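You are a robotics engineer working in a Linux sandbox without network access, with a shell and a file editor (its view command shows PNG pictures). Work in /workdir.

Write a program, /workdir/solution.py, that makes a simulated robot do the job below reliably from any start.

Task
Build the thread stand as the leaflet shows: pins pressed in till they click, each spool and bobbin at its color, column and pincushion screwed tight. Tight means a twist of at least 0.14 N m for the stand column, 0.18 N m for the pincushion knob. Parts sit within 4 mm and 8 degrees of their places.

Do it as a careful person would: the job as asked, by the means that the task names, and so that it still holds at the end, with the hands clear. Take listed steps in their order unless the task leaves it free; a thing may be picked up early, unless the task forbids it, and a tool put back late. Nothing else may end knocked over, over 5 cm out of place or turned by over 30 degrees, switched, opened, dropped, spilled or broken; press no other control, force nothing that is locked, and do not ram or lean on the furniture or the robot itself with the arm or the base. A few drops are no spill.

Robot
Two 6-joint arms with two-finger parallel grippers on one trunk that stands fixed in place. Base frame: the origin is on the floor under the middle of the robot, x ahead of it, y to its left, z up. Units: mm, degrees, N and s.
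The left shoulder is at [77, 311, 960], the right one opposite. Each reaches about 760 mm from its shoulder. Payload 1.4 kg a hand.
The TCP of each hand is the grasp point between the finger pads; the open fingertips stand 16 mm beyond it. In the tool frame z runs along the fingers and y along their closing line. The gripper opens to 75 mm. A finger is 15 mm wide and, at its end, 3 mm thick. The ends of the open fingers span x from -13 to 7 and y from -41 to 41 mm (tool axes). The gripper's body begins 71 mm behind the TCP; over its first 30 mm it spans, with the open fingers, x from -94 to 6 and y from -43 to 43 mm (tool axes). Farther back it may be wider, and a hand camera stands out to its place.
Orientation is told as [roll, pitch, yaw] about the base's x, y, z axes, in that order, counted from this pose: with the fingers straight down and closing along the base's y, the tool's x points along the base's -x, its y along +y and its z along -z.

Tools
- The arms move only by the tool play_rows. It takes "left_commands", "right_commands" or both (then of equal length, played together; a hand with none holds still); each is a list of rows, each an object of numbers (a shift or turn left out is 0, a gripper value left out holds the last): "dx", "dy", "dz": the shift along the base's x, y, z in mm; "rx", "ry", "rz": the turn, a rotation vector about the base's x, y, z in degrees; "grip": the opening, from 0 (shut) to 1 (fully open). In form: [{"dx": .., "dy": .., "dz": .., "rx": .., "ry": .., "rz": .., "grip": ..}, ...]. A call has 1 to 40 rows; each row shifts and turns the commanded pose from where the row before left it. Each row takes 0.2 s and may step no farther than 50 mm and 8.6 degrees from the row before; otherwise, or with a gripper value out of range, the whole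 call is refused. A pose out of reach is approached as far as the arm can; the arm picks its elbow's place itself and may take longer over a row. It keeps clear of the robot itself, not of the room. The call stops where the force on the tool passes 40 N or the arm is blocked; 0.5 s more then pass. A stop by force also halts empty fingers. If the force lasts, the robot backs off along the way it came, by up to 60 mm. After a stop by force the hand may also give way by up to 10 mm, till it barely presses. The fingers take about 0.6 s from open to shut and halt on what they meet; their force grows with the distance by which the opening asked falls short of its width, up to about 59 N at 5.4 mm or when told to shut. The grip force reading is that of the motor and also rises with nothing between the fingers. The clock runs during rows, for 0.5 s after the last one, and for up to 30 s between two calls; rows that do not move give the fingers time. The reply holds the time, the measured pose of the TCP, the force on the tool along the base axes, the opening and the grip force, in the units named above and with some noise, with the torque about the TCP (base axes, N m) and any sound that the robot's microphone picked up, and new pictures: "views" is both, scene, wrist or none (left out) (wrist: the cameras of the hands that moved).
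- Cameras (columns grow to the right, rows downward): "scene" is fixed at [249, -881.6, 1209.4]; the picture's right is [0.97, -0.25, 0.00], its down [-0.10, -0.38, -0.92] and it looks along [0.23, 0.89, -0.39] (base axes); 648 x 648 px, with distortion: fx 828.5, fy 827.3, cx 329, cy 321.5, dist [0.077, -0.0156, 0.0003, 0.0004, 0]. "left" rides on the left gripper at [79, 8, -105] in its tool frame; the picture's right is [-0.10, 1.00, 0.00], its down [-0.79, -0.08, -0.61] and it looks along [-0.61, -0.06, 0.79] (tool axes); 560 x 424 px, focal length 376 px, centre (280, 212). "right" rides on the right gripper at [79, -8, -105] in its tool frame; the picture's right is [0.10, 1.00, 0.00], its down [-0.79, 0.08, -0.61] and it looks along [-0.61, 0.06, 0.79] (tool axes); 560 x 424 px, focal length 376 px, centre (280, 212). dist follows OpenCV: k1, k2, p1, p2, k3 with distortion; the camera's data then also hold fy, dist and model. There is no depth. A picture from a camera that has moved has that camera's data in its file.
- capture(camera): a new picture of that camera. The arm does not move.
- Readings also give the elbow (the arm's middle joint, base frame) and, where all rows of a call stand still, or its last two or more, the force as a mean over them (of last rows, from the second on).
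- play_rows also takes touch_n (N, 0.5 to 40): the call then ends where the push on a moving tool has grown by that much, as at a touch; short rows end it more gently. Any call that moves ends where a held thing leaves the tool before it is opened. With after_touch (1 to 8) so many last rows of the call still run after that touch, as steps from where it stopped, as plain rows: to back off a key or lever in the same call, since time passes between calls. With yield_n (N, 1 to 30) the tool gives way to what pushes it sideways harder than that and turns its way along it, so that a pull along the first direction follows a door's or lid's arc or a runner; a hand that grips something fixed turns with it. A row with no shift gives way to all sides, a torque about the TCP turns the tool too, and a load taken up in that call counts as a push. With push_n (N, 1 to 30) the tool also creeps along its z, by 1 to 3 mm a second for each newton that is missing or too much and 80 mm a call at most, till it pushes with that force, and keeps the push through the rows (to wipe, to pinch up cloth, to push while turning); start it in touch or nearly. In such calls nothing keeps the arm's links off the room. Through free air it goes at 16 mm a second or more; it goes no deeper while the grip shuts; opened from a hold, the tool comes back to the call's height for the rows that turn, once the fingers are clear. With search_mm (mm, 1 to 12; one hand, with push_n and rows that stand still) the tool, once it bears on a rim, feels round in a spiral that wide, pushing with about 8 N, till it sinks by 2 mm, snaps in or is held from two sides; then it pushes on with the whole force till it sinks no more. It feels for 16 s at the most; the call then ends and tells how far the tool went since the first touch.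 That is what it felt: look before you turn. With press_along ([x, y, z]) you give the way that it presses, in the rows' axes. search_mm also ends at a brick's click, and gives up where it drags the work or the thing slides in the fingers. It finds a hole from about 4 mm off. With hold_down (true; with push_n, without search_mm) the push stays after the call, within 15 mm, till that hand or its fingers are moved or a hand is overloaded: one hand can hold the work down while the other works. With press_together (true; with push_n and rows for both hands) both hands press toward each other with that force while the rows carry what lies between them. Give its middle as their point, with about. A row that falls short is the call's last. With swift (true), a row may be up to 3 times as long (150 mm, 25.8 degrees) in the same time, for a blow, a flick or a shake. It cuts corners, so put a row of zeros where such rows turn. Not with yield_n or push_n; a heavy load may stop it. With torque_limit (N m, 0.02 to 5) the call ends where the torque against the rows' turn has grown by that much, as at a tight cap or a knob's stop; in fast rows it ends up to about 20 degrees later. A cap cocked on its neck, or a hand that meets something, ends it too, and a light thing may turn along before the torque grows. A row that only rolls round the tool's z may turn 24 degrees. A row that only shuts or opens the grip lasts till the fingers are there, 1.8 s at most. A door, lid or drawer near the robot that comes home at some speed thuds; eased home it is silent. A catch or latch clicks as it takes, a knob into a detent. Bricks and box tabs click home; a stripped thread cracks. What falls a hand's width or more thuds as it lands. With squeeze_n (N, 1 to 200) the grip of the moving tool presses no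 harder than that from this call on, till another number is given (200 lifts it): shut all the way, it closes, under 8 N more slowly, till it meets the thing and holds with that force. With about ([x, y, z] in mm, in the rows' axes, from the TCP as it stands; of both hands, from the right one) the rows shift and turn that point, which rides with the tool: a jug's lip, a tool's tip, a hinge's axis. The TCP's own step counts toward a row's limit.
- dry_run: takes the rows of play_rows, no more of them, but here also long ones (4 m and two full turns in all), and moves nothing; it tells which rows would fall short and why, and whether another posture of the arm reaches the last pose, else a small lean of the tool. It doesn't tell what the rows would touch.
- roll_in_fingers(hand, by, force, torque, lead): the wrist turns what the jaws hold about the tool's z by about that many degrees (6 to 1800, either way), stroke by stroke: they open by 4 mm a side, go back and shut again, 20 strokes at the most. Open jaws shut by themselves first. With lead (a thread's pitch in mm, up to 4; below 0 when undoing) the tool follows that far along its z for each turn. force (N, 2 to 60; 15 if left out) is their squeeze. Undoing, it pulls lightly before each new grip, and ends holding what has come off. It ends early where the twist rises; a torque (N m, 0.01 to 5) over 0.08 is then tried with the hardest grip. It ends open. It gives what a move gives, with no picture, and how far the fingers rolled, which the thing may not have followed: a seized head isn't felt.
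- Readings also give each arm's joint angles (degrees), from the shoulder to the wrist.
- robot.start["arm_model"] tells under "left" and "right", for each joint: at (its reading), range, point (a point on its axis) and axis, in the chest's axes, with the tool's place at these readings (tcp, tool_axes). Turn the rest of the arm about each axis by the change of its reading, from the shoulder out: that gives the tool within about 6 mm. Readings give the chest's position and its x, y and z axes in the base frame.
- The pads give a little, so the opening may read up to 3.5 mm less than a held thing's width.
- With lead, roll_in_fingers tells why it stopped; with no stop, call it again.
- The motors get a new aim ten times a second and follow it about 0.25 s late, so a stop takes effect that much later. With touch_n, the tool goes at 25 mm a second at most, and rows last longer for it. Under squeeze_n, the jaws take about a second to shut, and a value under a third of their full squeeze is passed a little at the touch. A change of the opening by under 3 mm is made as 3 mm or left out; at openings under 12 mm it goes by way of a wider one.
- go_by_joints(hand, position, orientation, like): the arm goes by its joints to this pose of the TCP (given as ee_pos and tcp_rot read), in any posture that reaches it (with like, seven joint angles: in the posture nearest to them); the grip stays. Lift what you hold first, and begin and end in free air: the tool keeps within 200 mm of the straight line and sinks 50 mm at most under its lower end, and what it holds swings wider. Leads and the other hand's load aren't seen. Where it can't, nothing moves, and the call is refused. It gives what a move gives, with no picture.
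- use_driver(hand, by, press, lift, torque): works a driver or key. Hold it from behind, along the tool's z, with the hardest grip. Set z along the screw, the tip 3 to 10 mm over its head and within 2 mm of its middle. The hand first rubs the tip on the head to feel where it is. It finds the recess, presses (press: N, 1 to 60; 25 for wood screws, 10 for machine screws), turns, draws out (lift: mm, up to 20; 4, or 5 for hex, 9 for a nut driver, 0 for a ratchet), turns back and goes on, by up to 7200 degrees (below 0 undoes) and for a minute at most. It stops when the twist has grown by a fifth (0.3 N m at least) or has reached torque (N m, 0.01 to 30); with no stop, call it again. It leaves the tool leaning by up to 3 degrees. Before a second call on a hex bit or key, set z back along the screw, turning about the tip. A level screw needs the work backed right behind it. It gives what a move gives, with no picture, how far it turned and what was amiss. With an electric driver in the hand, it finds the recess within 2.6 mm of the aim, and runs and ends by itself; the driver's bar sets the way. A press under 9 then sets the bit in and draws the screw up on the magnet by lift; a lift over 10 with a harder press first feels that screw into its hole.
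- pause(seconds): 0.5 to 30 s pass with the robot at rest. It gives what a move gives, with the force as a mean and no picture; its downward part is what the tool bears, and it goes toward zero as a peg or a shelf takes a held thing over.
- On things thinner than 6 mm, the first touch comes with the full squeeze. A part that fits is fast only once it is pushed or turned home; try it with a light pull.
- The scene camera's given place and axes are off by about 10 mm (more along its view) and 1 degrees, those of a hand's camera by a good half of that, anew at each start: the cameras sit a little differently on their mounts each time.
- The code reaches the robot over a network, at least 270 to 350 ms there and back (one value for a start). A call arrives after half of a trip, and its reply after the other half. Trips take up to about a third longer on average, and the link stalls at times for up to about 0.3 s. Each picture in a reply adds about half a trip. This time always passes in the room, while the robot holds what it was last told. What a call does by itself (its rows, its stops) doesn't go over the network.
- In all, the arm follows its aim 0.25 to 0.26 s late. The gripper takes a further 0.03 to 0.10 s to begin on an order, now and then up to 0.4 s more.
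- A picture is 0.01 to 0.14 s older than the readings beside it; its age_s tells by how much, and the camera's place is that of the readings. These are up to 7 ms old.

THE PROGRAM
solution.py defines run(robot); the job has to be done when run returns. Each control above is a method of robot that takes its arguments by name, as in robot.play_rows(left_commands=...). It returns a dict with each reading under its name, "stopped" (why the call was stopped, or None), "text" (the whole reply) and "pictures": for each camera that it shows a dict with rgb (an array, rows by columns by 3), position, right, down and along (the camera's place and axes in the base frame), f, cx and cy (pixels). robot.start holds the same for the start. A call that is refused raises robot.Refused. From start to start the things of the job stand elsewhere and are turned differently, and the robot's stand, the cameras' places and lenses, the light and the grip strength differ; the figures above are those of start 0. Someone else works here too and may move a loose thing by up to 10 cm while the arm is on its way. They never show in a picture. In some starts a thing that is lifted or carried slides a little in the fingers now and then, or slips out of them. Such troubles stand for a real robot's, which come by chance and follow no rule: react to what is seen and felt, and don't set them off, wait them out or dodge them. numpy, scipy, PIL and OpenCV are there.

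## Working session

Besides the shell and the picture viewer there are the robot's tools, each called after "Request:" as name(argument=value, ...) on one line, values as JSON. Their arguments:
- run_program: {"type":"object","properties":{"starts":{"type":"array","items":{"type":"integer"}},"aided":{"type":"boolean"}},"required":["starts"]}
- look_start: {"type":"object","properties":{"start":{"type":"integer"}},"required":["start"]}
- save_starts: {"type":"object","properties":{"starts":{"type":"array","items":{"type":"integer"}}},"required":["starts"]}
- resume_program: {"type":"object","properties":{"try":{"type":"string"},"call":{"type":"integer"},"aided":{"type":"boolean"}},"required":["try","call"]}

Start 0 reads:
time_s: 0.0
left_ee_pos: [263.9, 463.6, 968.5]
left_tcp_rot: [0.0, 0.5, 0.7]
left_contact_force: [-0.4, 0.1, 0.0]
left_torque: [0.04, 0.02, -0.02]
left_gripper_width: 75.1
left_grasp_force: 0.1
left_joint angles: [-33.4, 5.9, 0.0, 101.1, 73.4, 90.3, -32.7]
left_elbow: [99.0, 326.0, 1223.0]
right_ee_pos: [262.0, -461.2, 970.0]
right_tcp_rot: [0.3, 0.7, -0.7]
right_contact_force: [0.7, 0.3, 0.4]
right_torque: [0.01, -0.01, 0.01]
right_gripper_width: 75.1
right_grasp_force: 0.0
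right_joint angles: [-33.3, 5.6, 0.0, 101.2, 74.0, 90.1, -32.5]
right_elbow: [97.9, -325.2, 1222.9]
chest position: [0.1, 0.0, 959.9]
chest axes: [[1.0, 0.0, 0.0], [0.0, 1.0, 0.0], [0.0, 0.0, 1.0]]
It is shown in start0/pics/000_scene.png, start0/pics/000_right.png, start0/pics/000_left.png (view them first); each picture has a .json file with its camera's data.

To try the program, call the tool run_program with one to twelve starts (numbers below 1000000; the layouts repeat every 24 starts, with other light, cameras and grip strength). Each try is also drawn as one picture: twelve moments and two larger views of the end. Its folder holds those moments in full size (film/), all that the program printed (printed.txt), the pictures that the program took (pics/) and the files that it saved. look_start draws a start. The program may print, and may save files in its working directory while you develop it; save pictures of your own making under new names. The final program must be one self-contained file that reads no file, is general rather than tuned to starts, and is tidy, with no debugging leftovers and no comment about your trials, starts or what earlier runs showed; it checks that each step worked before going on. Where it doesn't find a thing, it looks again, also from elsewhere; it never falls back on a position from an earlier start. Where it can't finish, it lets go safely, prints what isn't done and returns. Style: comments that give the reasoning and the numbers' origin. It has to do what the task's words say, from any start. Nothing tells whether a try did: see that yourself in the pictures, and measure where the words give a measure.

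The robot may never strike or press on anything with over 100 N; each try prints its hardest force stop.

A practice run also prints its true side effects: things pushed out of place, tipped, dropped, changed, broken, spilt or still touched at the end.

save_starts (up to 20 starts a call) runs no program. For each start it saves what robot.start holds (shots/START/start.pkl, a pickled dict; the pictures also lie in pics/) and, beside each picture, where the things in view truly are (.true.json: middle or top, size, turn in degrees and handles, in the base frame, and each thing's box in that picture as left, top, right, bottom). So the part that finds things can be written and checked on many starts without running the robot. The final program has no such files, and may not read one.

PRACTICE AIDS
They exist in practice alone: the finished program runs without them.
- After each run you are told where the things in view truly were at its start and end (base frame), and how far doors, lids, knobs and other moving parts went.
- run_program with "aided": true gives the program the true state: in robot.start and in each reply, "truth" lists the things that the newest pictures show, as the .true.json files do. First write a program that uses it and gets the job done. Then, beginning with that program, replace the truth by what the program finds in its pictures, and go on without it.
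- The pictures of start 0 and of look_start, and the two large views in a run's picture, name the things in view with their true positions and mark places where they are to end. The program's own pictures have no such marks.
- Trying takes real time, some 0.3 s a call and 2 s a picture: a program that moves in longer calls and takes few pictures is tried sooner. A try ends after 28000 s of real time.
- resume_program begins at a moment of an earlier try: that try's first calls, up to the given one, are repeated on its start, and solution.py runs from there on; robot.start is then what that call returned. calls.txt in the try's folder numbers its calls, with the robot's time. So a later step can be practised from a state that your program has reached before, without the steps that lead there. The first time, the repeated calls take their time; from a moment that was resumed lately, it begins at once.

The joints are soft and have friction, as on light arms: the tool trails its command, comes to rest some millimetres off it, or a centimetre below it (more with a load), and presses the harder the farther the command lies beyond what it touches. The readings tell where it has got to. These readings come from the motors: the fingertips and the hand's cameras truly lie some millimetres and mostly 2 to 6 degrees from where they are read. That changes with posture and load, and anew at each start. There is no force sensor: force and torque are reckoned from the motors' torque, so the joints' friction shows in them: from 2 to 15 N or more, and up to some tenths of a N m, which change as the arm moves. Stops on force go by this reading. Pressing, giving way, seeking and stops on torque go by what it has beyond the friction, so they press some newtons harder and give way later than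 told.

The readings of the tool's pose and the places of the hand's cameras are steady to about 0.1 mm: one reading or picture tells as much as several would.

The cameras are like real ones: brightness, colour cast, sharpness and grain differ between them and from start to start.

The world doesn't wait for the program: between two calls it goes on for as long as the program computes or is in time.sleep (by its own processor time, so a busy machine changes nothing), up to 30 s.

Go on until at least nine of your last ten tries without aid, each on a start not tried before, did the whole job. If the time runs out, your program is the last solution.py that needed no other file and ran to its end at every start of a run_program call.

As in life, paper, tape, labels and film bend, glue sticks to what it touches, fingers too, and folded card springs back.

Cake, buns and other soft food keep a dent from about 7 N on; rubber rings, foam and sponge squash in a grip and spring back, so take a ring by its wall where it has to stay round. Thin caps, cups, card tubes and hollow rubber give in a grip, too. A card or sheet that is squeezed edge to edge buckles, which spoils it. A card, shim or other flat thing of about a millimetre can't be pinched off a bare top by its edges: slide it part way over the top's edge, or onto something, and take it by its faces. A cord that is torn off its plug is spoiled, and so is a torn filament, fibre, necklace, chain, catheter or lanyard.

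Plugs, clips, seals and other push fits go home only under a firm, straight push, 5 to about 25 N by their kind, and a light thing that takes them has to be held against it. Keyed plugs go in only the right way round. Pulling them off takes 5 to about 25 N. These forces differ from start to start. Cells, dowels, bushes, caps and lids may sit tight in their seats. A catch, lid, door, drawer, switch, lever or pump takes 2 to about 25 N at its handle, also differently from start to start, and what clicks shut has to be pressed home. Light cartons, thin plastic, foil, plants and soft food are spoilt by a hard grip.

```bash
cd /workdir; ls -laR . | head -50; cat start0/pics/*.json; nproc; free -g; python3 -V
```

```text
.:
total 16
drwxr-xr-x  4 agent agent 4096 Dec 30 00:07 .
drwxr-xr-x 22 root  root  4096 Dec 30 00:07 ..
drwxr-xr-x  2 agent agent 4096 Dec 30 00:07 pics
drwxr-xr-x  3 agent agent 4096 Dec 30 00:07 start0

./pics:
total 8
drwxr-xr-x 2 agent agent 4096 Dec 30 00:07 .
drwxr-xr-x 4 agent agent 4096 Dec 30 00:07 ..

./start0:
total 12
drwxr-xr-x 3 agent agent 4096 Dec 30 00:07 .
drwxr-xr-x 4 agent agent 4096 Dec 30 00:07 ..
drwxr-xr-x 2 agent agent 4096 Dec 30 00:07 pics

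./start0/pics:
total 1348
drwxr-xr-x 2 agent agent   4096 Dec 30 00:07 .
drwxr-xr-x 3 agent agent   4096 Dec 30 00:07 ..
-rw-r--r-- 1 agent agent    198 Jan  1  1970 000_left.json
-rw-r--r-- 1 agent agent 348276 Jan  1  1970 000_left.png
-rw-r--r-- 1 agent agent    196 Jan  1  1970 000_right.json
-rw-r--r-- 1 agent agent 335581 Jan  1  1970 000_right.png
-rw-r--r-- 1 agent agent    270 Jan  1  1970 000_scene.json
-rw-r--r-- 1 agent agent 670765 Jan  1  1970 000_scene.png
{"position": [185.0, 469.4, 1074.6], "right": [0.0869, 0.9962, -0.0004], "down": [0.7927, -0.0689, 0.6056], "along": [0.6033, -0.0529, -0.7957], "f": 376.1, "cx": 280.0, "cy": 212.0, "age_s": 0.051}{"position": [184.6, -468.4, 1075.2], "right": [-0.0835, 0.9965, 0.0066], "down": [0.795, 0.0626, 0.6035], "along": [0.6009, 0.0556, -0.7973], "f": 376.1, "cx": 280.0, "cy": 212.0, "age_s": 0.033}{"position": [249.0, -881.6, 1209.4], "right": [0.9674, -0.2534, 0.0], "down": [-0.0993, -0.3791, -0.92], "along": [0.2331, 0.89, -0.3919], "f": 828.5, "cx": 329.0, "cy": 321.5, "fy": 827.3, "dist": [0.077, -0.0156, 0.0003, 0.0004, 0], "model": "radial", "age_s": 0.084}2
               total        used        free      shared  buff/cache   available
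Mem:               3           0           3           0           0           3
Swap:              0           0           0
Python 3.13.15
```

View /workdir/start0/pics/000_scene.png

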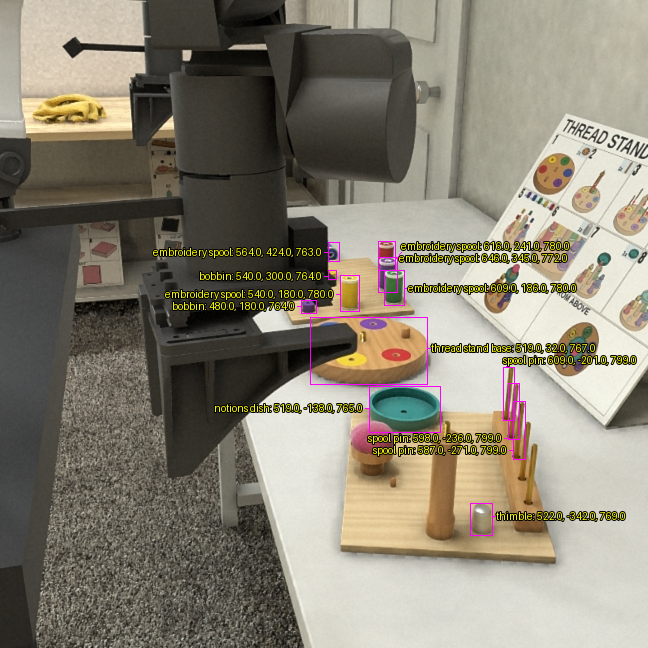

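View /workdir/start0/pics/000_right.png

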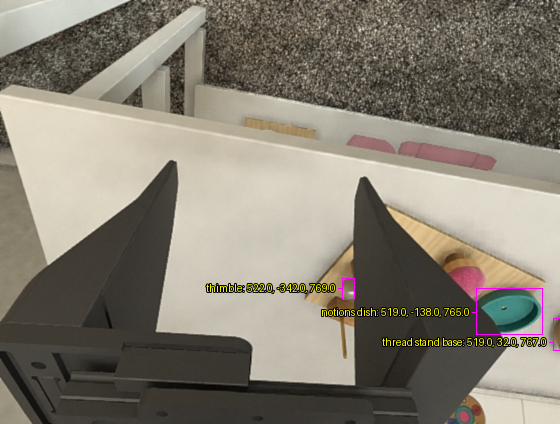

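View /workdir/start0/pics/000_left.png

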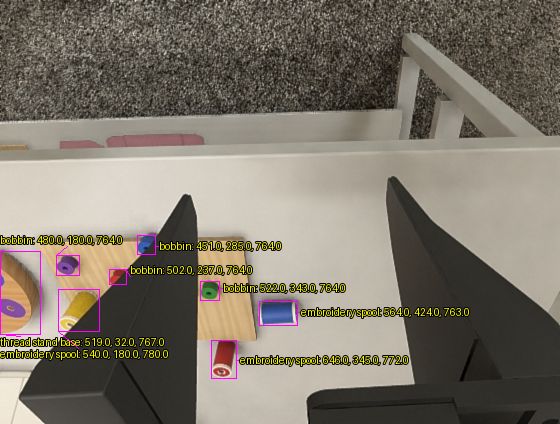

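Request:
save_starts(starts=[0,1,2,3,4,5,6,7,8,9,10,11])

```text
shots/0: start.pkl, pics/000_scene.true.json, pics/000_right.true.json, pics/000_left.true.json
shots/1: start.pkl, pics/000_scene.true.json, pics/000_right.true.json, pics/000_left.true.json
shots/2: start.pkl, pics/000_scene.true.json, pics/000_right.true.json, pics/000_left.true.json
shots/3: start.pkl, pics/000_scene.true.json, pics/000_right.true.json, pics/000_left.true.json
shots/4: start.pkl, pics/000_scene.true.json, pics/000_right.true.json, pics/000_left.true.json
shots/5: start.pkl, pics/000_scene.true.json, pics/000_right.true.json, pics/000_left.true.json
shots/6: start.pkl, pics/000_scene.true.json, pics/000_right.true.json, pics/000_left.true.json
shots/7: start.pkl, pics/000_scene.true.json, pics/000_right.true.json, pics/000_left.true.json
shots/8: start.pkl, pics/000_scene.true.json, pics/000_right.true.json, pics/000_left.true.json
shots/9: start.pkl, pics/000_scene.true.json, pics/000_right.true.json, pics/000_left.true.json
shots/10: start.pkl, pics/000_scene.true.json, pics/000_right.true.json, pics/000_left.true.json
shots/11: start.pkl, pics/000_scene.true.json, pics/000_right.true.json, pics/000_left.true.json
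```

Request:
look_start(start=1)

```text
time_s: 0.0
left_ee_pos: [245.4, 484.3, 1023.5]
left_tcp_rot: [0.2, 0.2, 0.9]
left_contact_force: [-0.2, -0.4, -0.4]
left_torque: [-0.02, -0.01, 0.04]
left_gripper_width: 75.0
left_grasp_force: 0.0
left_joint angles: [-38.7, 5.7, 0.0, 88.7, 85.6, 90.3, -37.8]
left_elbow: [96.0, 328.9, 1222.8]
right_ee_pos: [277.1, -439.3, 967.7]
right_tcp_rot: [-0.4, 1.0, -0.6]
right_contact_force: [0.1, -0.2, 0.9]
right_torque: [-0.03, 0.02, -0.02]
right_gripper_width: 75.0
right_grasp_force: 0.1
right_joint angles: [-27.7, 5.9, 0.0, 101.4, 73.5, 90.8, -27.1]
right_elbow: [102.1, -321.9, 1222.9]
chest position: [0.1, 0.0, 960.2]
chest axes: [[1.0, 0.0004, 0.0], [-0.0004, 1.0, 0.0], [0.0, 0.0, 1.0]]
pictures: runs/002_start1/pics/000_scene.png, runs/002_start1/pics/000_right.png, runs/002_start1/pics/000_left.png
```

```bash
cd /workdir; ls -R shots/0 runs; for f in shots/0/pics/*.true.json; do echo $f; python3 -c "
import json,sys
d=json.load(open('$f'))
if isinstance(d,list):
    for x in d: print(x)
else:
    for k,v in d.items():
        if isinstance(v,list):
            print(k)
            for x in v: print('  ',x)
        else: print(k,v)
"; done
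python3 -c "
import pickle
d=pickle.load(open('shots/0/start.pkl','rb'))
for k,v in d.items():
    if k=='pictures':
        for c,p in v.items(): print(c,{a:(b.shape if hasattr(b,'shape') else b) for a,b in p.items()})
    else: print(k,repr(v))
"; pip list 2>/dev/null
```

```text
runs:
002_start1

runs/002_start1:
pics

runs/002_start1/pics:
000_left.json
000_left.png
000_right.json
000_right.png
000_scene.json
000_scene.png

shots/0:
pics
start.pkl

shots/0/pics:
000_left.json
000_left.png
000_left.true.json
000_right.json
000_right.png
000_right.true.json
000_scene.json
000_scene.png
000_scene.true.json
shots/0/pics/000_left.true.json
time_s 0.0
things
   {'name': 'thread stand base', 'centre': [519.0, 32.0, 767.0], 'size': [164.0, 164.0, 35.0], 'yaw': 90.0, 'tilt': 0, 'foot_top_z': [750.0, 785.0], 'box': [0, 251, 40, 334]}
   {'name': 'embroidery spool', 'centre': [646.0, 345.0, 772.0], 'size': [27.0, 27.0, 45.0], 'yaw': -174.0, 'tilt': 0, 'foot_top_z': [750.0, 795.0], 'box': [211, 340, 236, 378]}
   {'name': 'bobbin', 'centre': [502.0, 237.0, 764.0], 'size': [20.0, 20.0, 12.0], 'yaw': 46.0, 'tilt': 0, 'foot_top_z': [758.0, 770.0], 'box': [109, 269, 126, 284]}
   {'name': 'embroidery spool', 'centre': [540.0, 180.0, 780.0], 'size': [27.0, 27.0, 45.0], 'yaw': 90.0, 'tilt': 0, 'foot_top_z': [758.0, 803.0], 'box': [58, 289, 99, 331]}
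   {'name': 'bobbin', 'centre': [540.0, 300.0, 764.0], 'size': [20.0, 20.0, 12.0], 'yaw': 90.0, 'tilt': 0, 'foot_top_z': [758.0, 770.0]}
   {'name': 'embroidery spool', 'centre': [609.0, 186.0, 780.0], 'size': [27.0, 27.0, 45.0], 'yaw': 144.0, 'tilt': 0, 'foot_top_z': [758.0, 803.0]}
   {'name': 'bobbin', 'centre': [522.0, 343.0, 764.0], 'size': [20.0, 20.0, 12.0], 'yaw': 87.0, 'tilt': 0, 'foot_top_z': [758.0, 770.0], 'box': [200, 281, 219, 300]}
   {'name': 'embroidery spool', 'centre': [564.0, 424.0, 763.0], 'size': [27.0, 27.0, 45.0], 'yaw': -175.0, 'tilt': 90, 'foot_top_z': [745.0, 782.0], 'box': [259, 301, 297, 325]}
   {'name': 'bobbin', 'centre': [451.0, 285.0, 764.0], 'size': [20.0, 20.0, 12.0], 'yaw': 88.0, 'tilt': 0, 'foot_top_z': [758.0, 770.0], 'box': [137, 235, 155, 254]}
   {'name': 'embroidery spool', 'centre': [616.0, 241.0, 780.0], 'size': [27.0, 27.0, 45.0], 'yaw': 177.0, 'tilt': 0, 'foot_top_z': [758.0, 803.0]}
   {'name': 'bobbin', 'centre': [480.0, 180.0, 764.0], 'size': [20.0, 20.0, 12.0], 'yaw': 90.0, 'tilt': 0, 'foot_top_z': [758.0, 770.0], 'box': [56, 255, 79, 275]}
   {'name': 'notions dish', 'centre': [519.0, -138.0, 765.0], 'size': [78.0, 78.0, 15.0], 'yaw': -131.0, 'tilt': 0, 'foot_top_z': [758.0, 773.0]}
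   {'name': 'thimble', 'centre': [522.0, -342.0, 769.0], 'size': [18.0, 18.0, 22.0], 'yaw': -97.0, 'tilt': 0, 'foot_top_z': [758.0, 780.0]}
   {'name': 'spool pin', 'centre': [609.0, -201.0, 799.0], 'size': [5.0, 5.0, 75.0], 'yaw': 73.0, 'tilt': 0, 'foot_top_z': [762.0, 837.0]}
   {'name': 'spool pin', 'centre': [598.0, -236.0, 799.0], 'size': [5.0, 5.0, 75.0], 'yaw': 73.0, 'tilt': 0, 'foot_top_z': [762.0, 837.0]}
   {'name': 'spool pin', 'centre': [587.0, -271.0, 799.0], 'size': [5.0, 5.0, 75.0], 'yaw': 73.0, 'tilt': 0, 'foot_top_z': [762.0, 837.0]}
shots/0/pics/000_right.true.json
time_s 0.0
things
   {'name': 'thread stand base', 'centre': [519.0, 32.0, 767.0], 'size': [164.0, 164.0, 35.0], 'yaw': 90.0, 'tilt': 0, 'foot_top_z': [750.0, 785.0], 'box': [553, 318, 560, 350]}
   {'name': 'embroidery spool', 'centre': [646.0, 345.0, 772.0], 'size': [27.0, 27.0, 45.0], 'yaw': -174.0, 'tilt': 0, 'foot_top_z': [750.0, 795.0]}
   {'name': 'bobbin', 'centre': [502.0, 237.0, 764.0], 'size': [20.0, 20.0, 12.0], 'yaw': 46.0, 'tilt': 0, 'foot_top_z': [758.0, 770.0]}
   {'name': 'embroidery spool', 'centre': [540.0, 180.0, 780.0], 'size': [27.0, 27.0, 45.0], 'yaw': 90.0, 'tilt': 0, 'foot_top_z': [758.0, 803.0]}
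   {'name': 'bobbin', 'centre': [540.0, 300.0, 764.0], 'size': [20.0, 20.0, 12.0], 'yaw': 90.0, 'tilt': 0, 'foot_top_z': [758.0, 770.0]}
   {'name': 'embroidery spool', 'centre': [609.0, 186.0, 780.0], 'size': [27.0, 27.0, 45.0], 'yaw': 144.0, 'tilt': 0, 'foot_top_z': [758.0, 803.0]}
   {'name': 'bobbin', 'centre': [522.0, 343.0, 764.0], 'size': [20.0, 20.0, 12.0], 'yaw': 87.0, 'tilt': 0, 'foot_top_z': [758.0, 770.0]}
   {'name': 'embroidery spool', 'centre': [564.0, 424.0, 763.0], 'size': [27.0, 27.0, 45.0], 'yaw': -175.0, 'tilt': 90, 'foot_top_z': [745.0, 782.0]}
   {'name': 'bobbin', 'centre': [451.0, 285.0, 764.0], 'size': [20.0, 20.0, 12.0], 'yaw': 88.0, 'tilt': 0, 'foot_top_z': [758.0, 770.0]}
   {'name': 'embroidery spool', 'centre': [616.0, 241.0, 780.0], 'size': [27.0, 27.0, 45.0], 'yaw': 177.0, 'tilt': 0, 'foot_top_z': [758.0, 803.0]}
   {'name': 'bobbin', 'centre': [480.0, 180.0, 764.0], 'size': [20.0, 20.0, 12.0], 'yaw': 90.0, 'tilt': 0, 'foot_top_z': [758.0, 770.0]}
   {'name': 'notions dish', 'centre': [519.0, -138.0, 765.0], 'size': [78.0, 78.0, 15.0], 'yaw': -131.0, 'tilt': 0, 'foot_top_z': [758.0, 773.0], 'box': [476, 288, 542, 334]}
   {'name': 'thimble', 'centre': [522.0, -342.0, 769.0], 'size': [18.0, 18.0, 22.0], 'yaw': -97.0, 'tilt': 0, 'foot_top_z': [758.0, 780.0], 'box': [342, 278, 354, 299]}
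   {'name': 'spool pin', 'centre': [609.0, -201.0, 799.0], 'size': [5.0, 5.0, 75.0], 'yaw': 73.0, 'tilt': 0, 'foot_top_z': [762.0, 837.0]}
   {'name': 'spool pin', 'centre': [598.0, -236.0, 799.0], 'size': [5.0, 5.0, 75.0], 'yaw': 73.0, 'tilt': 0, 'foot_top_z': [762.0, 837.0]}
   {'name': 'spool pin', 'centre': [587.0, -271.0, 799.0], 'size': [5.0, 5.0, 75.0], 'yaw': 73.0, 'tilt': 0, 'foot_top_z': [762.0, 837.0]}
shots/0/pics/000_scene.true.json
time_s 0.0
things
   {'name': 'thread stand base', 'centre': [519.0, 32.0, 767.0], 'size': [164.0, 164.0, 35.0], 'yaw': 90.0, 'tilt': 0, 'foot_top_z': [750.0, 785.0], 'box': [310, 317, 427, 384]}
   {'name': 'embroidery spool', 'centre': [646.0, 345.0, 772.0], 'size': [27.0, 27.0, 45.0], 'yaw': -174.0, 'tilt': 0, 'foot_top_z': [750.0, 795.0], 'box': [378, 241, 395, 270]}
   {'name': 'bobbin', 'centre': [502.0, 237.0, 764.0], 'size': [20.0, 20.0, 12.0], 'yaw': 46.0, 'tilt': 0, 'foot_top_z': [758.0, 770.0]}
   {'name': 'embroidery spool', 'centre': [540.0, 180.0, 780.0], 'size': [27.0, 27.0, 45.0], 'yaw': 90.0, 'tilt': 0, 'foot_top_z': [758.0, 803.0], 'box': [340, 275, 359, 311]}
   {'name': 'bobbin', 'centre': [540.0, 300.0, 764.0], 'size': [20.0, 20.0, 12.0], 'yaw': 90.0, 'tilt': 0, 'foot_top_z': [758.0, 770.0], 'box': [328, 270, 336, 279]}
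   {'name': 'embroidery spool', 'centre': [609.0, 186.0, 780.0], 'size': [27.0, 27.0, 45.0], 'yaw': 144.0, 'tilt': 0, 'foot_top_z': [758.0, 803.0], 'box': [384, 270, 404, 305]}
   {'name': 'bobbin', 'centre': [522.0, 343.0, 764.0], 'size': [20.0, 20.0, 12.0], 'yaw': 87.0, 'tilt': 0, 'foot_top_z': [758.0, 770.0]}
   {'name': 'embroidery spool', 'centre': [564.0, 424.0, 763.0], 'size': [27.0, 27.0, 45.0], 'yaw': -175.0, 'tilt': 90, 'foot_top_z': [745.0, 782.0], 'box': [328, 242, 339, 261]}
   {'name': 'bobbin', 'centre': [451.0, 285.0, 764.0], 'size': [20.0, 20.0, 12.0], 'yaw': 88.0, 'tilt': 0, 'foot_top_z': [758.0, 770.0]}
   {'name': 'embroidery spool', 'centre': [616.0, 241.0, 780.0], 'size': [27.0, 27.0, 45.0], 'yaw': 177.0, 'tilt': 0, 'foot_top_z': [758.0, 803.0], 'box': [378, 257, 397, 292]}
   {'name': 'bobbin', 'centre': [480.0, 180.0, 764.0], 'size': [20.0, 20.0, 12.0], 'yaw': 90.0, 'tilt': 0, 'foot_top_z': [758.0, 770.0], 'box': [301, 300, 316, 313]}
   {'name': 'notions dish', 'centre': [519.0, -138.0, 765.0], 'size': [78.0, 78.0, 15.0], 'yaw': -131.0, 'tilt': 0, 'foot_top_z': [758.0, 773.0], 'box': [369, 386, 440, 432]}
   {'name': 'thimble', 'centre': [522.0, -342.0, 769.0], 'size': [18.0, 18.0, 22.0], 'yaw': -97.0, 'tilt': 0, 'foot_top_z': [758.0, 780.0], 'box': [470, 503, 492, 535]}
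   {'name': 'spool pin', 'centre': [609.0, -201.0, 799.0], 'size': [5.0, 5.0, 75.0], 'yaw': 73.0, 'tilt': 0, 'foot_top_z': [762.0, 837.0], 'box': [503, 367, 514, 420]}
   {'name': 'spool pin', 'centre': [598.0, -236.0, 799.0], 'size': [5.0, 5.0, 75.0], 'yaw': 73.0, 'tilt': 0, 'foot_top_z': [762.0, 837.0], 'box': [508, 383, 519, 439]}
   {'name': 'spool pin', 'centre': [587.0, -271.0, 799.0], 'size': [5.0, 5.0, 75.0], 'yaw': 73.0, 'tilt': 0, 'foot_top_z': [762.0, 837.0], 'box': [513, 401, 525, 459]}
stopped None
text 'time_s: 0.0\nleft_ee_pos: [263.9, 463.6, 968.5]\nleft_tcp_rot: [0.0, 0.5, 0.7]\nleft_contact_force: [-0.4, 0.1, 0.0]\nleft_torque: [0.04, 0.02, -0.02]\nleft_gripper_width: 75.1\nleft_grasp_force: 0.1\nleft_joint angles: [-33.4, 5.9, 0.0, 101.1, 73.4, 90.3, -32.7]\nleft_elbow: [99.0, 326.0, 1223.0]\nright_ee_pos: [262.0, -461.2, 970.0]\nright_tcp_rot: [0.3, 0.7, -0.7]\nright_contact_force: [0.7, 0.3, 0.4]\nright_torque: [0.01, -0.01, 0.01]\nright_gripper_width: 75.1\nright_grasp_force: 0.0\nright_joint angles: [-33.3, 5.6, 0.0, 101.2, 74.0, 90.1, -32.5]\nright_elbow: [97.9, -325.2, 1222.9]\nchest position: [0.1, 0.0, 959.9]\nchest axes: [[1.0, 0.0, 0.0], [0.0, 1.0, 0.0], [0.0, 0.0, 1.0]]'
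time_s 0.0
left_ee_pos [263.9, 463.6, 968.5]
left_tcp_rot [0.0, 0.5, 0.7]
left_contact_force [-0.4, 0.1, 0.0]
left_torque [0.04, 0.02, -0.02]
left_gripper_width 75.1
left_grasp_force 0.1
left_joint angles [-33.4, 5.9, 0.0, 101.1, 73.4, 90.3, -32.7]
left_elbow [99.0, 326.0, 1223.0]
right_ee_pos [262.0, -461.2, 970.0]
right_tcp_rot [0.3, 0.7, -0.7]
right_contact_force [0.7, 0.3, 0.4]
right_torque [0.01, -0.01, 0.01]
right_gripper_width 75.1
right_grasp_force 0.0
right_joint angles [-33.3, 5.6, 0.0, 101.2, 74.0, 90.1, -32.5]
right_elbow [97.9, -325.2, 1222.9]
chest position [0.1, 0.0, 959.9]
chest axes [[1.0, 0.0, 0.0], [0.0, 1.0, 0.0], [0.0, 0.0, 1.0]]
scene {'position': (3,), 'right': (3,), 'down': (3,), 'along': (3,), 'f': 828.5, 'cx': 329.0, 'cy': 321.5, 'fy': 827.3, 'dist': (5,), 'model': 'radial', 'age_s': 0.084, 'rgb': (648, 648, 3)}
right {'position': (3,), 'right': (3,), 'down': (3,), 'along': (3,), 'f': 376.1, 'cx': 280.0, 'cy': 212.0, 'age_s': 0.033, 'rgb': (424, 560, 3)}
left {'position': (3,), 'right': (3,), 'down': (3,), 'along': (3,), 'f': 376.1, 'cx': 280.0, 'cy': 212.0, 'age_s': 0.051, 'rgb': (424, 560, 3)}
arm_model {'left': {'at': [-33.37, 5.89, 0.0, 101.1, 73.42, 90.26, -32.71], 'range': [[-148.0, 173.0], [-88.0, 118.0], [0.0, 0.0], [2.0, 175.0], [-88.0, 88.0], [2.0, 178.0], [-118.0, 118.0]], 'point': [[60.0, 300.0, -40.9], [76.7, 311.0, 0.0], [76.7, 311.0, 0.0], [99.3, 325.9, 262.6], [309.7, 464.4, 248.4], [342.2, 485.9, 174.1], [308.9, 464.1, 139.1]], 'axis': [[0.0, 0.0, -1.0], [-0.5501, 0.8351, 0.0], [0.0, 0.0, 0.0], [-0.5501, 0.8351, 0.0], [-0.5501, 0.8351, 0.0], [0.8351, 0.5501, -0.0072], [0.0085, 0.0002, 1.0]], 'slides': [False, False, False, False, False, False, False], 'tcp': [263.8, 463.6, 8.5], 'tool_axes': [[-0.9999, -0.0115, 0.0085], [-0.0115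, 0.9999, -0.0001], [-0.0085, -0.0002, -1.0]]}, 'right': {'at': [-33.27, 5.59, 0.0, 101.16, 73.99, 90.12, -32.54], 'range': [[-148.0, 173.0], [-88.0, 118.0], [0.0, 0.0], [2.0, 175.0], [-88.0, 88.0], [2.0, 178.0], [-118.0, 118.0]], 'point': [[60.0, -300.0, -40.9], [76.7, -311.0, 0.0], [76.7, -311.0, 0.0], [98.2, -325.0, 262.7], [308.8, -463.2, 249.6], [341.1, -484.4, 175.1], [307.6, -462.5, 140.3]], 'axis': [[0.0, 0.0, 1.0], [0.5486, 0.8361, 0.0], [0.0, 0.0, 0.0], [0.5486, 0.8361, 0.0], [0.5486, 0.8361, 0.0], [-0.836, 0.5485, 0.0128], [-0.0119, 0.0052, -0.9999]], 'slides': [False, False, False, False, False, False, False], 'tcp': [262.1, -461.3, 9.9], 'tool_axes': [[-0.9999, 0.0126, 0.012], [0.0127, 0.9999, 0.0051], [-0.0119, 0.0052, -0.9999]]}}
```

View /workdir/runs/002_start1/pics/000_scene.png

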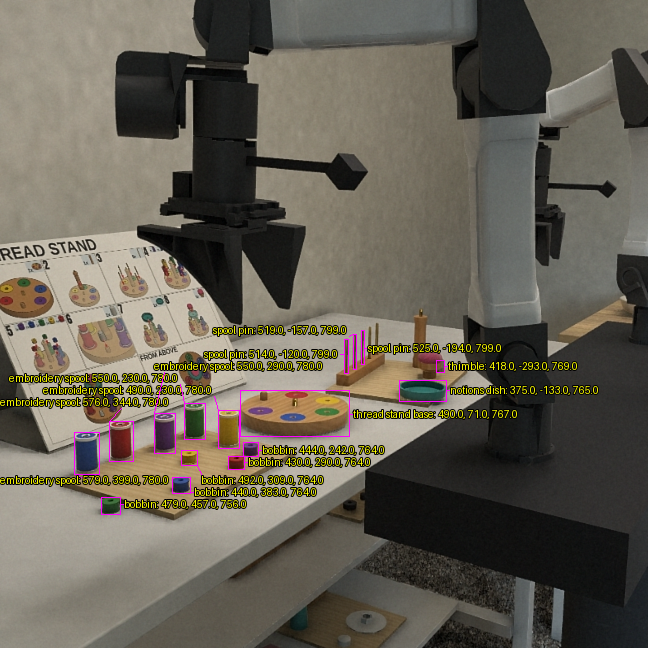

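Request:
save_starts(starts=[12,13,14,15,16,17,18,19,20,21,22,23])

```text
shots/12: start.pkl, pics/000_scene.true.json, pics/000_right.true.json, pics/000_left.true.json
shots/13: start.pkl, pics/000_scene.true.json, pics/000_right.true.json, pics/000_left.true.json
shots/14: start.pkl, pics/000_scene.true.json, pics/000_right.true.json, pics/000_left.true.json
shots/15: start.pkl, pics/000_scene.true.json, pics/000_right.true.json, pics/000_left.true.json
shots/16: start.pkl, pics/000_scene.true.json, pics/000_right.true.json, pics/000_left.true.json
shots/17: start.pkl, pics/000_scene.true.json, pics/000_right.true.json, pics/000_left.true.json
shots/18: start.pkl, pics/000_scene.true.json, pics/000_right.true.json, pics/000_left.true.json
shots/19: start.pkl, pics/000_scene.true.json, pics/000_right.true.json, pics/000_left.true.json
shots/20: start.pkl, pics/000_scene.true.json, pics/000_right.true.json, pics/000_left.true.json
shots/21: start.pkl, pics/000_scene.true.json, pics/000_right.true.json, pics/000_left.true.json
shots/22: start.pkl, pics/000_scene.true.json, pics/000_right.true.json, pics/000_left.true.json
shots/23: start.pkl, pics/000_scene.true.json, pics/000_right.true.json, pics/000_left.true.json
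```

```bash
cd /workdir; mkdir -p dev; cat > dev/mont.py <<'E'
import sys, cv2, numpy as np
def mont(files,out,cols=3,scale=1.0):
    ims=[cv2.imread(f) for f in files]
    ims=[cv2.resize(i,None,fx=scale,fy=scale,interpolation=cv2.INTER_AREA if scale<1 else cv2.INTER_CUBIC) for i in ims]
    h=max(i.shape[0] for i in ims); w=max(i.shape[1] for i in ims)
    rows=(len(ims)+cols-1)//cols
    M=np.zeros((rows*h,cols*w,3),np.uint8)
    for k,i in enumerate(ims):
        M[k//cols*h:k//cols*h+i.shape[0],k%cols*w:k%cols*w+i.shape[1]]=i
    cv2.imwrite(out,M)
if __name__=='__main__':
    mont(sys.argv[4:],sys.argv[1],int(sys.argv[2]),float(sys.argv[3]))
E
python3 dev/mont.py dev/m.png 3 1 shots/{2,3,4,5,6,7}/pics/000_scene.png; python3 -c "import cv2,scipy,numpy;print(cv2.__version__,scipy.__version__,numpy.__version__)"
```

```text
4.12.0 1.16.1 2.3.5
```

View /workdir/dev/m.png

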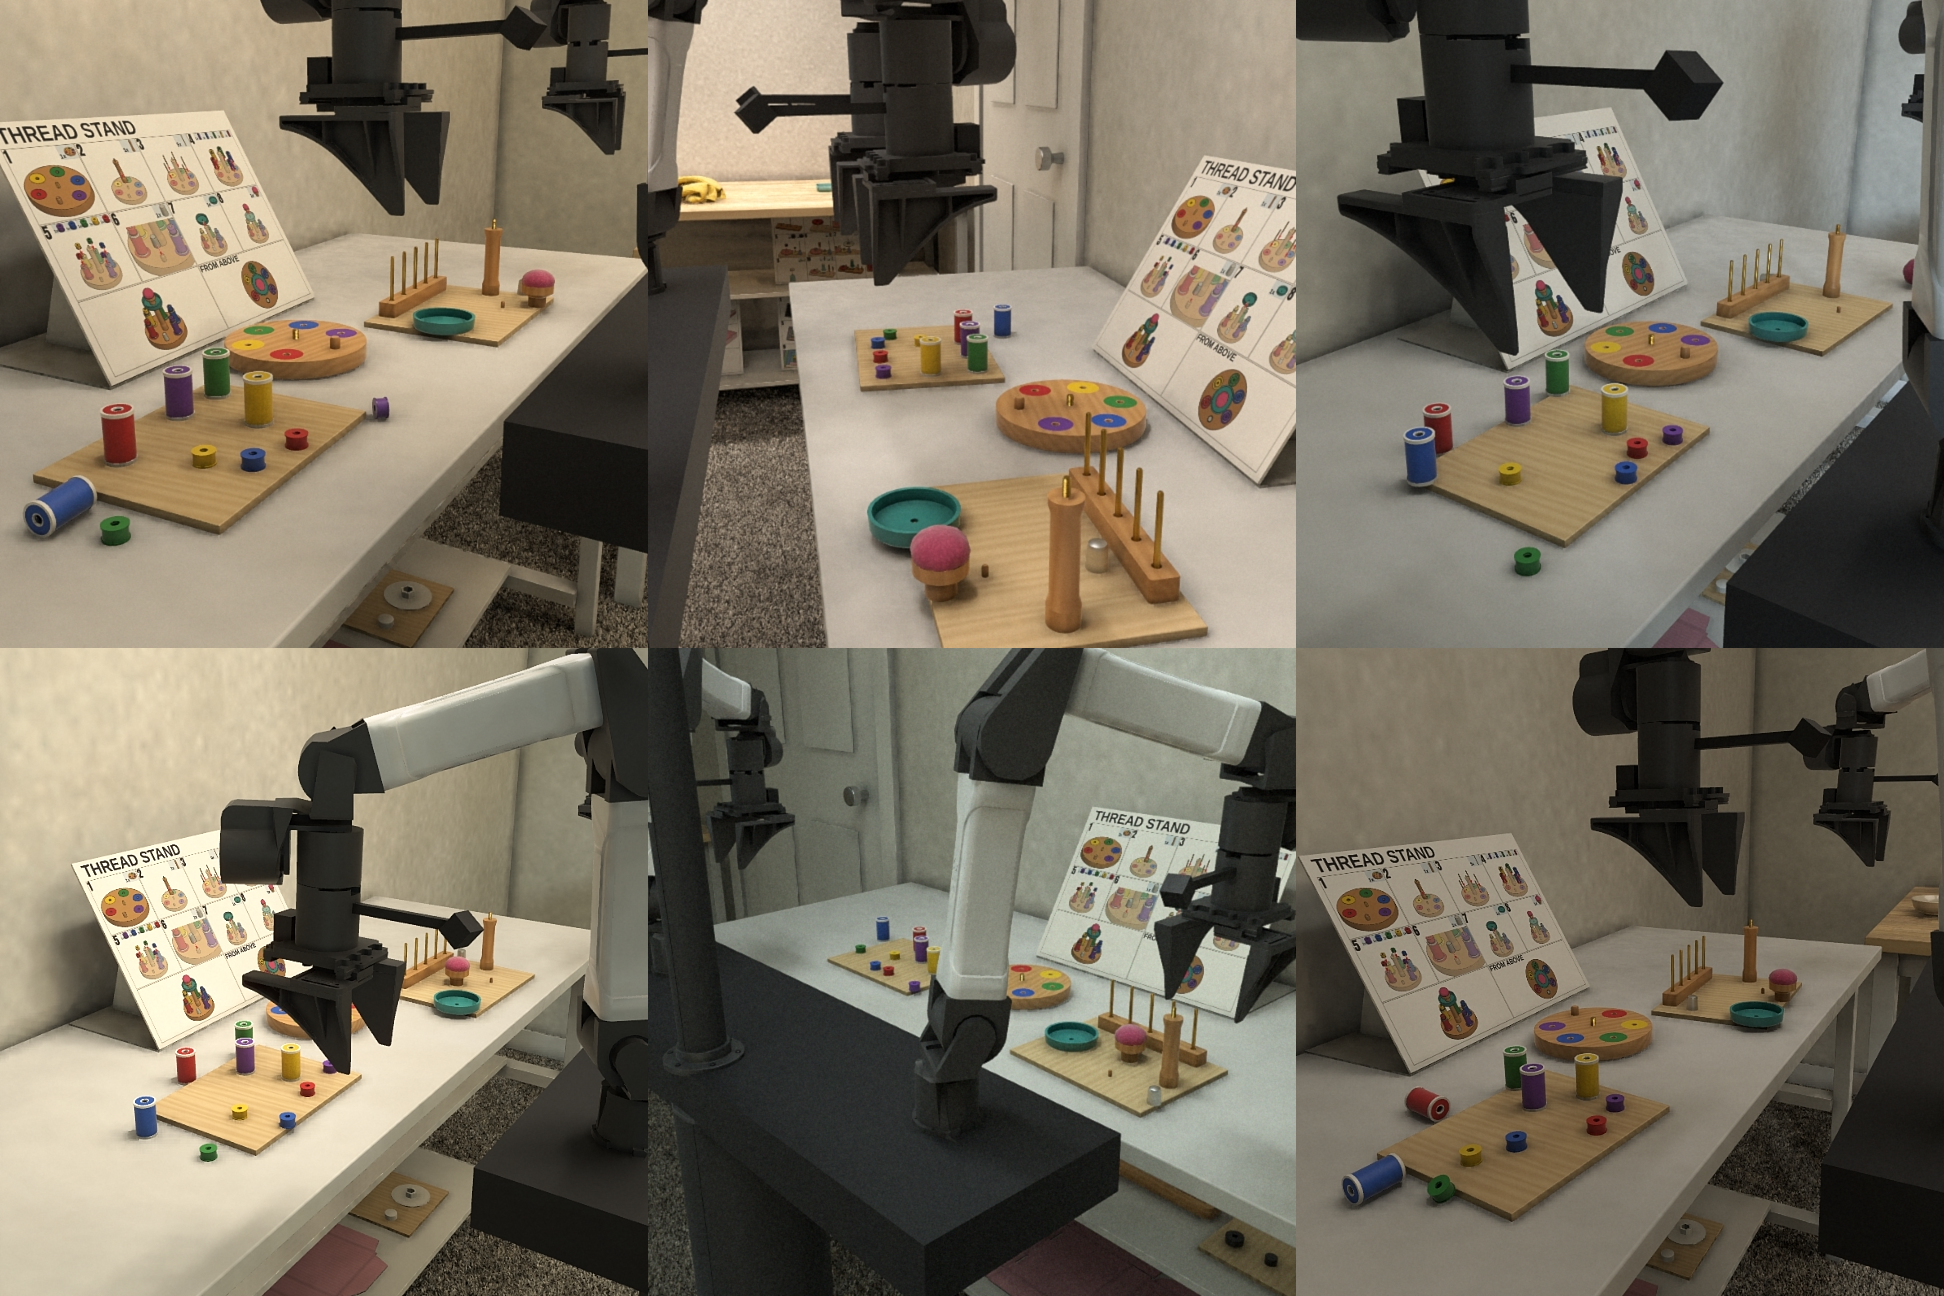

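```bash
cd /workdir; python3 dev/mont.py dev/m.png 4 0.75 shots/{8,9,10,11,12,13,14,15}/pics/000_scene.png;python3 dev/mont.py dev/m2.png 4 0.75 shots/{16,17,18,19,20,21,22,23}/pics/000_scene.png
cat > dev/truths.py <<'E'
import json,glob
for s in range(24):
    T={}
    for c in ('scene','left','right'):
        d=json.load(open(f'shots/{s}/pics/000_{c}.true.json'))
        for t in d['things']:
            T[(t['name'],tuple(t['centre']))]=t
    print('start',s, len(T))
    o={}
    for (n,c),t in T.items():
        o.setdefault(n,[]).append('%d,%d,%d%s'%(*c, (' T%d y%d'%(t['tilt'],t['yaw']) if t['tilt'] else (' y%d'%t['yaw'] if 'base' in n else ''))))
    for n,v in o.items(): print('   ',n,' | '.join(v))
E
python3 dev/truths.py
```

```text
start 0 16
    thread stand base 519,32,767 y90
    embroidery spool 646,345,772 | 540,180,780 | 609,186,780 | 564,424,763 T90 y-175 | 616,241,780
    bobbin 502,237,764 | 540,300,764 | 522,343,764 | 451,285,764 | 480,180,764
    notions dish 519,-138,765
    thimble 522,-342,769
    spool pin 609,-201,799 | 598,-236,799 | 587,-271,799
start 1 16
    thread stand base 490,71,767 y91
    embroidery spool 576,344,780 | 490,230,780 | 550,230,780 | 579,399,780 | 550,290,780
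    bobbin 430,290,764 | 492,309,764 | 479,457,756 | 440,383,764 | 444,242,764
    notions dish 375,-133,765
    thimble 418,-293,769
    spool pin 514,-120,799 | 519,-157,799 | 525,-194,799
start 2 16
    thread stand base 512,116,767 y-98
    embroidery spool 484,433,780 | 429,313,780 | 505,274,780 | 461,518,763 T90 y-176 | 503,334,780
    bobbin 372,339,764 | 420,405,764 | 411,517,756 | 382,391,764 | 345,232,760 T90 y-49
    notions dish 400,-56,765
    thimble 363,-266,769
    spool pin 482,-76,799 | 482,-113,799 | 482,-150,799
start 3 16
    thread stand base 535,5,767 y-95
    embroidery spool 480,296,780 | 412,180,780 | 472,176,780 | 549,338,772 | 476,236,780
    bobbin 356,244,764 | 420,300,764 | 382,341,764 | 360,304,764 | 352,184,764
    notions dish 330,-185,765
    thimble 455,-279,769
    spool pin 489,-169,799 | 488,-206,799 | 487,-243,799
start 4 16
    thread stand base 504,-28,767 y-103
    embroidery spool 549,282,772 | 426,162,780 | 529,124,780 | 513,338,780 | 518,203,780
    bobbin 380,190,764 | 447,295,764 | 359,375,756 | 363,234,764 | 366,148,764
    notions dish 408,-191,765
    thimble 523,-404,758 T94 y114
    spool pin 493,-216,799 | 492,-252,799 | 490,-289,799
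start 5 16
    thread stand base 620,9,767 y16
    embroidery spool 648,288,772 | 525,214,780 | 629,185,780 | 593,422,772 | 589,233,780
    bobbin 480,240,764 | 516,337,764 | 495,421,756 | 454,321,764 | 492,167,764
    notions dish 448,-151,765
    thimble 544,-374,769
    spool pin 568,-191,799 | 566,-228,799 | 565,-265,799
start 6 16
    thread stand base 552,80,767 y-164
    embroidery spool 550,350,780 | 494,240,780 | 557,475,772 | 516,302,780
    bobbin 430,290,764 | 490,350,764 | 466,425,764 | 430,329,764 | 417,201,764
    notions dish 450,-120,765
    thimble 388,-312,769
    spool pin 527,-130,799 | 525,-167,799 | 524,-204,799 | 522,-241,799
start 7 16
    thread stand base 561,56,767 y58
    embroidery spool 607,331,763 T90 y78 | 466,228,780 | 554,242,780 | 542,464,763 T90 y-9 | 504,277,780
    bobbin 415,296,764 | 490,397,764 | 481,447,760 T27 y-144 | 467,358,764 | 422,243,764
    notions dish 380,-105,765
    thimble 482,-108,769
    spool pin 522,-123,799 | 524,-159,799 | 526,-196,799
start 8 16
    thread stand base 525,-6,767 y-164
    embroidery spool 500,300,780 | 440,180,780 | 500,180,780 | 547,399,772 | 556,240,763 T90 y91
    bobbin 381,219,764 | 421,274,764 | 381,420,756 | 354,301,764 | 368,142,760 T30 y-37
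    notions dish 348,-143,765
    thimble 453,-187,769
    spool pin 480,-187,799 | 476,-224,799 | 473,-261,799
start 9 16
    thread stand base 588,-52,767 y-93
    embroidery spool 588,256,780 | 452,164,780 | 525,147,780 | 573,370,772 | 548,188,780
    bobbin 395,226,760 T33 y-92 | 482,274,764 | 406,332,760 T90 y78 | 417,267,764 | 445,94,756
    notions dish 365,-427,764 T11 y-97
    thimble 347,-191,758 T94 y86
    spool pin 533,-232,799 | 533,-269,799 | 533,-306,799
start 10 16
    thread stand base 510,95,767 y-74
    embroidery spool 480,394,780 | 409,280,780 | 536,276,764 T90 y-99 | 544,500,772 | 496,343,780
    bobbin 355,346,764 | 420,400,764 | 361,438,764 | 352,394,764 | 342,312,764
    notions dish 383,-100,765
    thimble 508,-288,758 T94 y17
    spool pin 472,-85,799 | 476,-121,799 | 481,-158,799
start 11 16
    thread stand base 490,59,767 y95
    embroidery spool 512,350,780 | 423,258,780 | 476,240,780 | 573,416,763 T90 y-94 | 502,288,780
    bobbin 382,284,764 | 454,371,764 | 390,472,756 | 388,320,764 | 351,236,764
    notions dish 322,-110,765
    thimble 435,-311,769
    spool pin 477,-134,799 | 475,-171,799 | 474,-208,799
start 12 16
    thread stand base 587,143,767 y-94
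    embroidery spool 550,400,780 | 497,299,780 | 618,262,764 T90 y-91 | 576,475,780 | 521,354,780
    bobbin 452,320,764 | 490,400,764 | 406,446,764 | 430,400,764 | 460,243,760 T33 y128
    notions dish 382,-43,765
    thimble 487,-174,769
    spool pin 527,-85,799 | 522,-122,799 | 516,-158,799
start 13 16
    thread stand base 439,111,767 y-105
    embroidery spool 546,390,780 | 440,293,780 | 535,269,780 | 516,438,780 | 519,339,780
    bobbin 425,345,764 | 492,386,764 | 424,476,764 | 414,421,764 | 350,287,756
    notions dish 368,-122,765
    thimble 445,-231,769
    spool pin 482,-98,799 | 483,-135,799 | 485,-172,799
start 14 16
    thread stand base 528,148,767 y173
    embroidery spool 562,449,780 | 465,321,780 | 565,329,780 | 566,537,780 | 503,383,780
    bobbin 408,368,761 T38 y15 | 481,460,764 | 421,534,764 | 426,467,764 | 410,298,761 T38 y1
    notions dish 410,-51,765
    thimble 557,-186,761
    spool pin 512,-46,799 | 513,-83,799 | 515,-120,799
start 15 16
    thread stand base 617,-32,767 y-100
    embroidery spool 606,236,780 | 528,140,780 | 626,139,780 | 592,282,780 | 598,187,780
    bobbin 487,175,764 | 546,236,764 | 473,269,764 | 486,235,764 | 470,91,764
    notions dish 438,-184,765
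    thimble 549,-411,769
    spool pin 571,-334,799 | 572,-371,799
    stand column 495,-393,812
start 16 16
    thread stand base 506,51,767 y-81
    embroidery spool 571,383,763 T90 y88 | 426,227,780 | 486,223,780 | 525,465,763 T90 y-178 | 471,284,780
    bobbin 413,299,764 | 449,374,764 | 380,470,756 | 406,350,764 | 358,265,764
    notions dish 316,-83,765 T12 y-171
    thimble 488,-304,769
    spool pin 482,-126,799 | 482,-163,799 | 482,-200,799
start 17 16
    thread stand base 514,9,767 y90
    embroidery spool 575,361,763 T90 y-95 | 437,204,780 | 500,180,780 | 457,423,772 | 529,223,780
    bobbin 352,254,764 | 437,336,764 | 523,423,756 | 370,320,764 | 380,180,764
    notions dish 344,-173,765
    thimble 459,-287,769
    spool pin 503,-192,799 | 500,-229,799 | 496,-266,799
start 18 16
    thread stand base 480,23,767 y111
    embroidery spool 500,300,780 | 440,180,780 | 568,182,763 T90 y88 | 476,369,780 | 459,230,780
    bobbin 380,240,764 | 440,300,764 | 416,345,764 | 355,305,764 | 392,178,764
    notions dish 363,-157,765
    thimble 443,-321,769
    spool pin 473,-171,799 | 473,-208,799 | 473,-245,799
start 19 16
    thread stand base 461,71,767 y-171
    embroidery spool 575,372,763 T90 y-87 | 460,236,780 | 514,227,780 | 504,472,772 | 500,290,780
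    bobbin 380,290,764 | 427,319,764 | 359,406,764 | 411,365,764 | 380,230,764
    notions dish 354,-116,765
    thimble 453,-121,769
    spool pin 504,-141,799 | 496,-177,799 | 480,-249,799
start 20 16
    thread stand base 489,112,767 y-147
    embroidery spool 609,401,763 T90 y80 | 490,280,780 | 550,280,780 | 544,483,780 | 541,342,780
    bobbin 406,337,764 | 490,400,764 | 470,488,764 | 430,400,764 | 384,308,760 T90 y88
    notions dish 374,-63,765
    thimble 466,-146,769
    spool pin 516,-66,799 | 519,-103,799 | 523,-139,799
start 21 16
    thread stand base 498,-9,767 y10
    embroidery spool 546,312,772 | 427,175,780 | 522,199,780 | 518,419,763 T90 y-179 | 500,240,780
    bobbin 380,240,764 | 440,300,764 | 408,355,764 | 380,313,764 | 380,180,764
    notions dish 309,-208,764 T10 y37
    thimble 449,-177,769
    spool pin 482,-176,799 | 482,-213,799 | 482,-250,799
start 22 16
    thread stand base 518,125,767 y-8
    embroidery spool 595,435,780 | 526,300,780 | 611,286,780 | 573,509,772 | 600,340,780
    bobbin 490,352,764 | 549,445,764 | 474,524,756 | 495,397,764 | 480,280,764
    notions dish 471,-38,765
    thimble 420,-240,769
    spool pin 552,-65,799 | 554,-102,799 | 556,-139,799
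start 23 16
    thread stand base 511,38,767 y174
    embroidery spool 500,300,780 | 449,168,780 | 500,180,780 | 541,415,772 | 506,252,780
    bobbin 380,240,764 | 399,310,764 | 380,360,764 | 361,326,764 | 362,151,764
    notions dish 318,-122,762 T7 y-46
    spool pin 442,-185,799 | 446,-222,799 | 451,-259,799 | 455,-296,799
```

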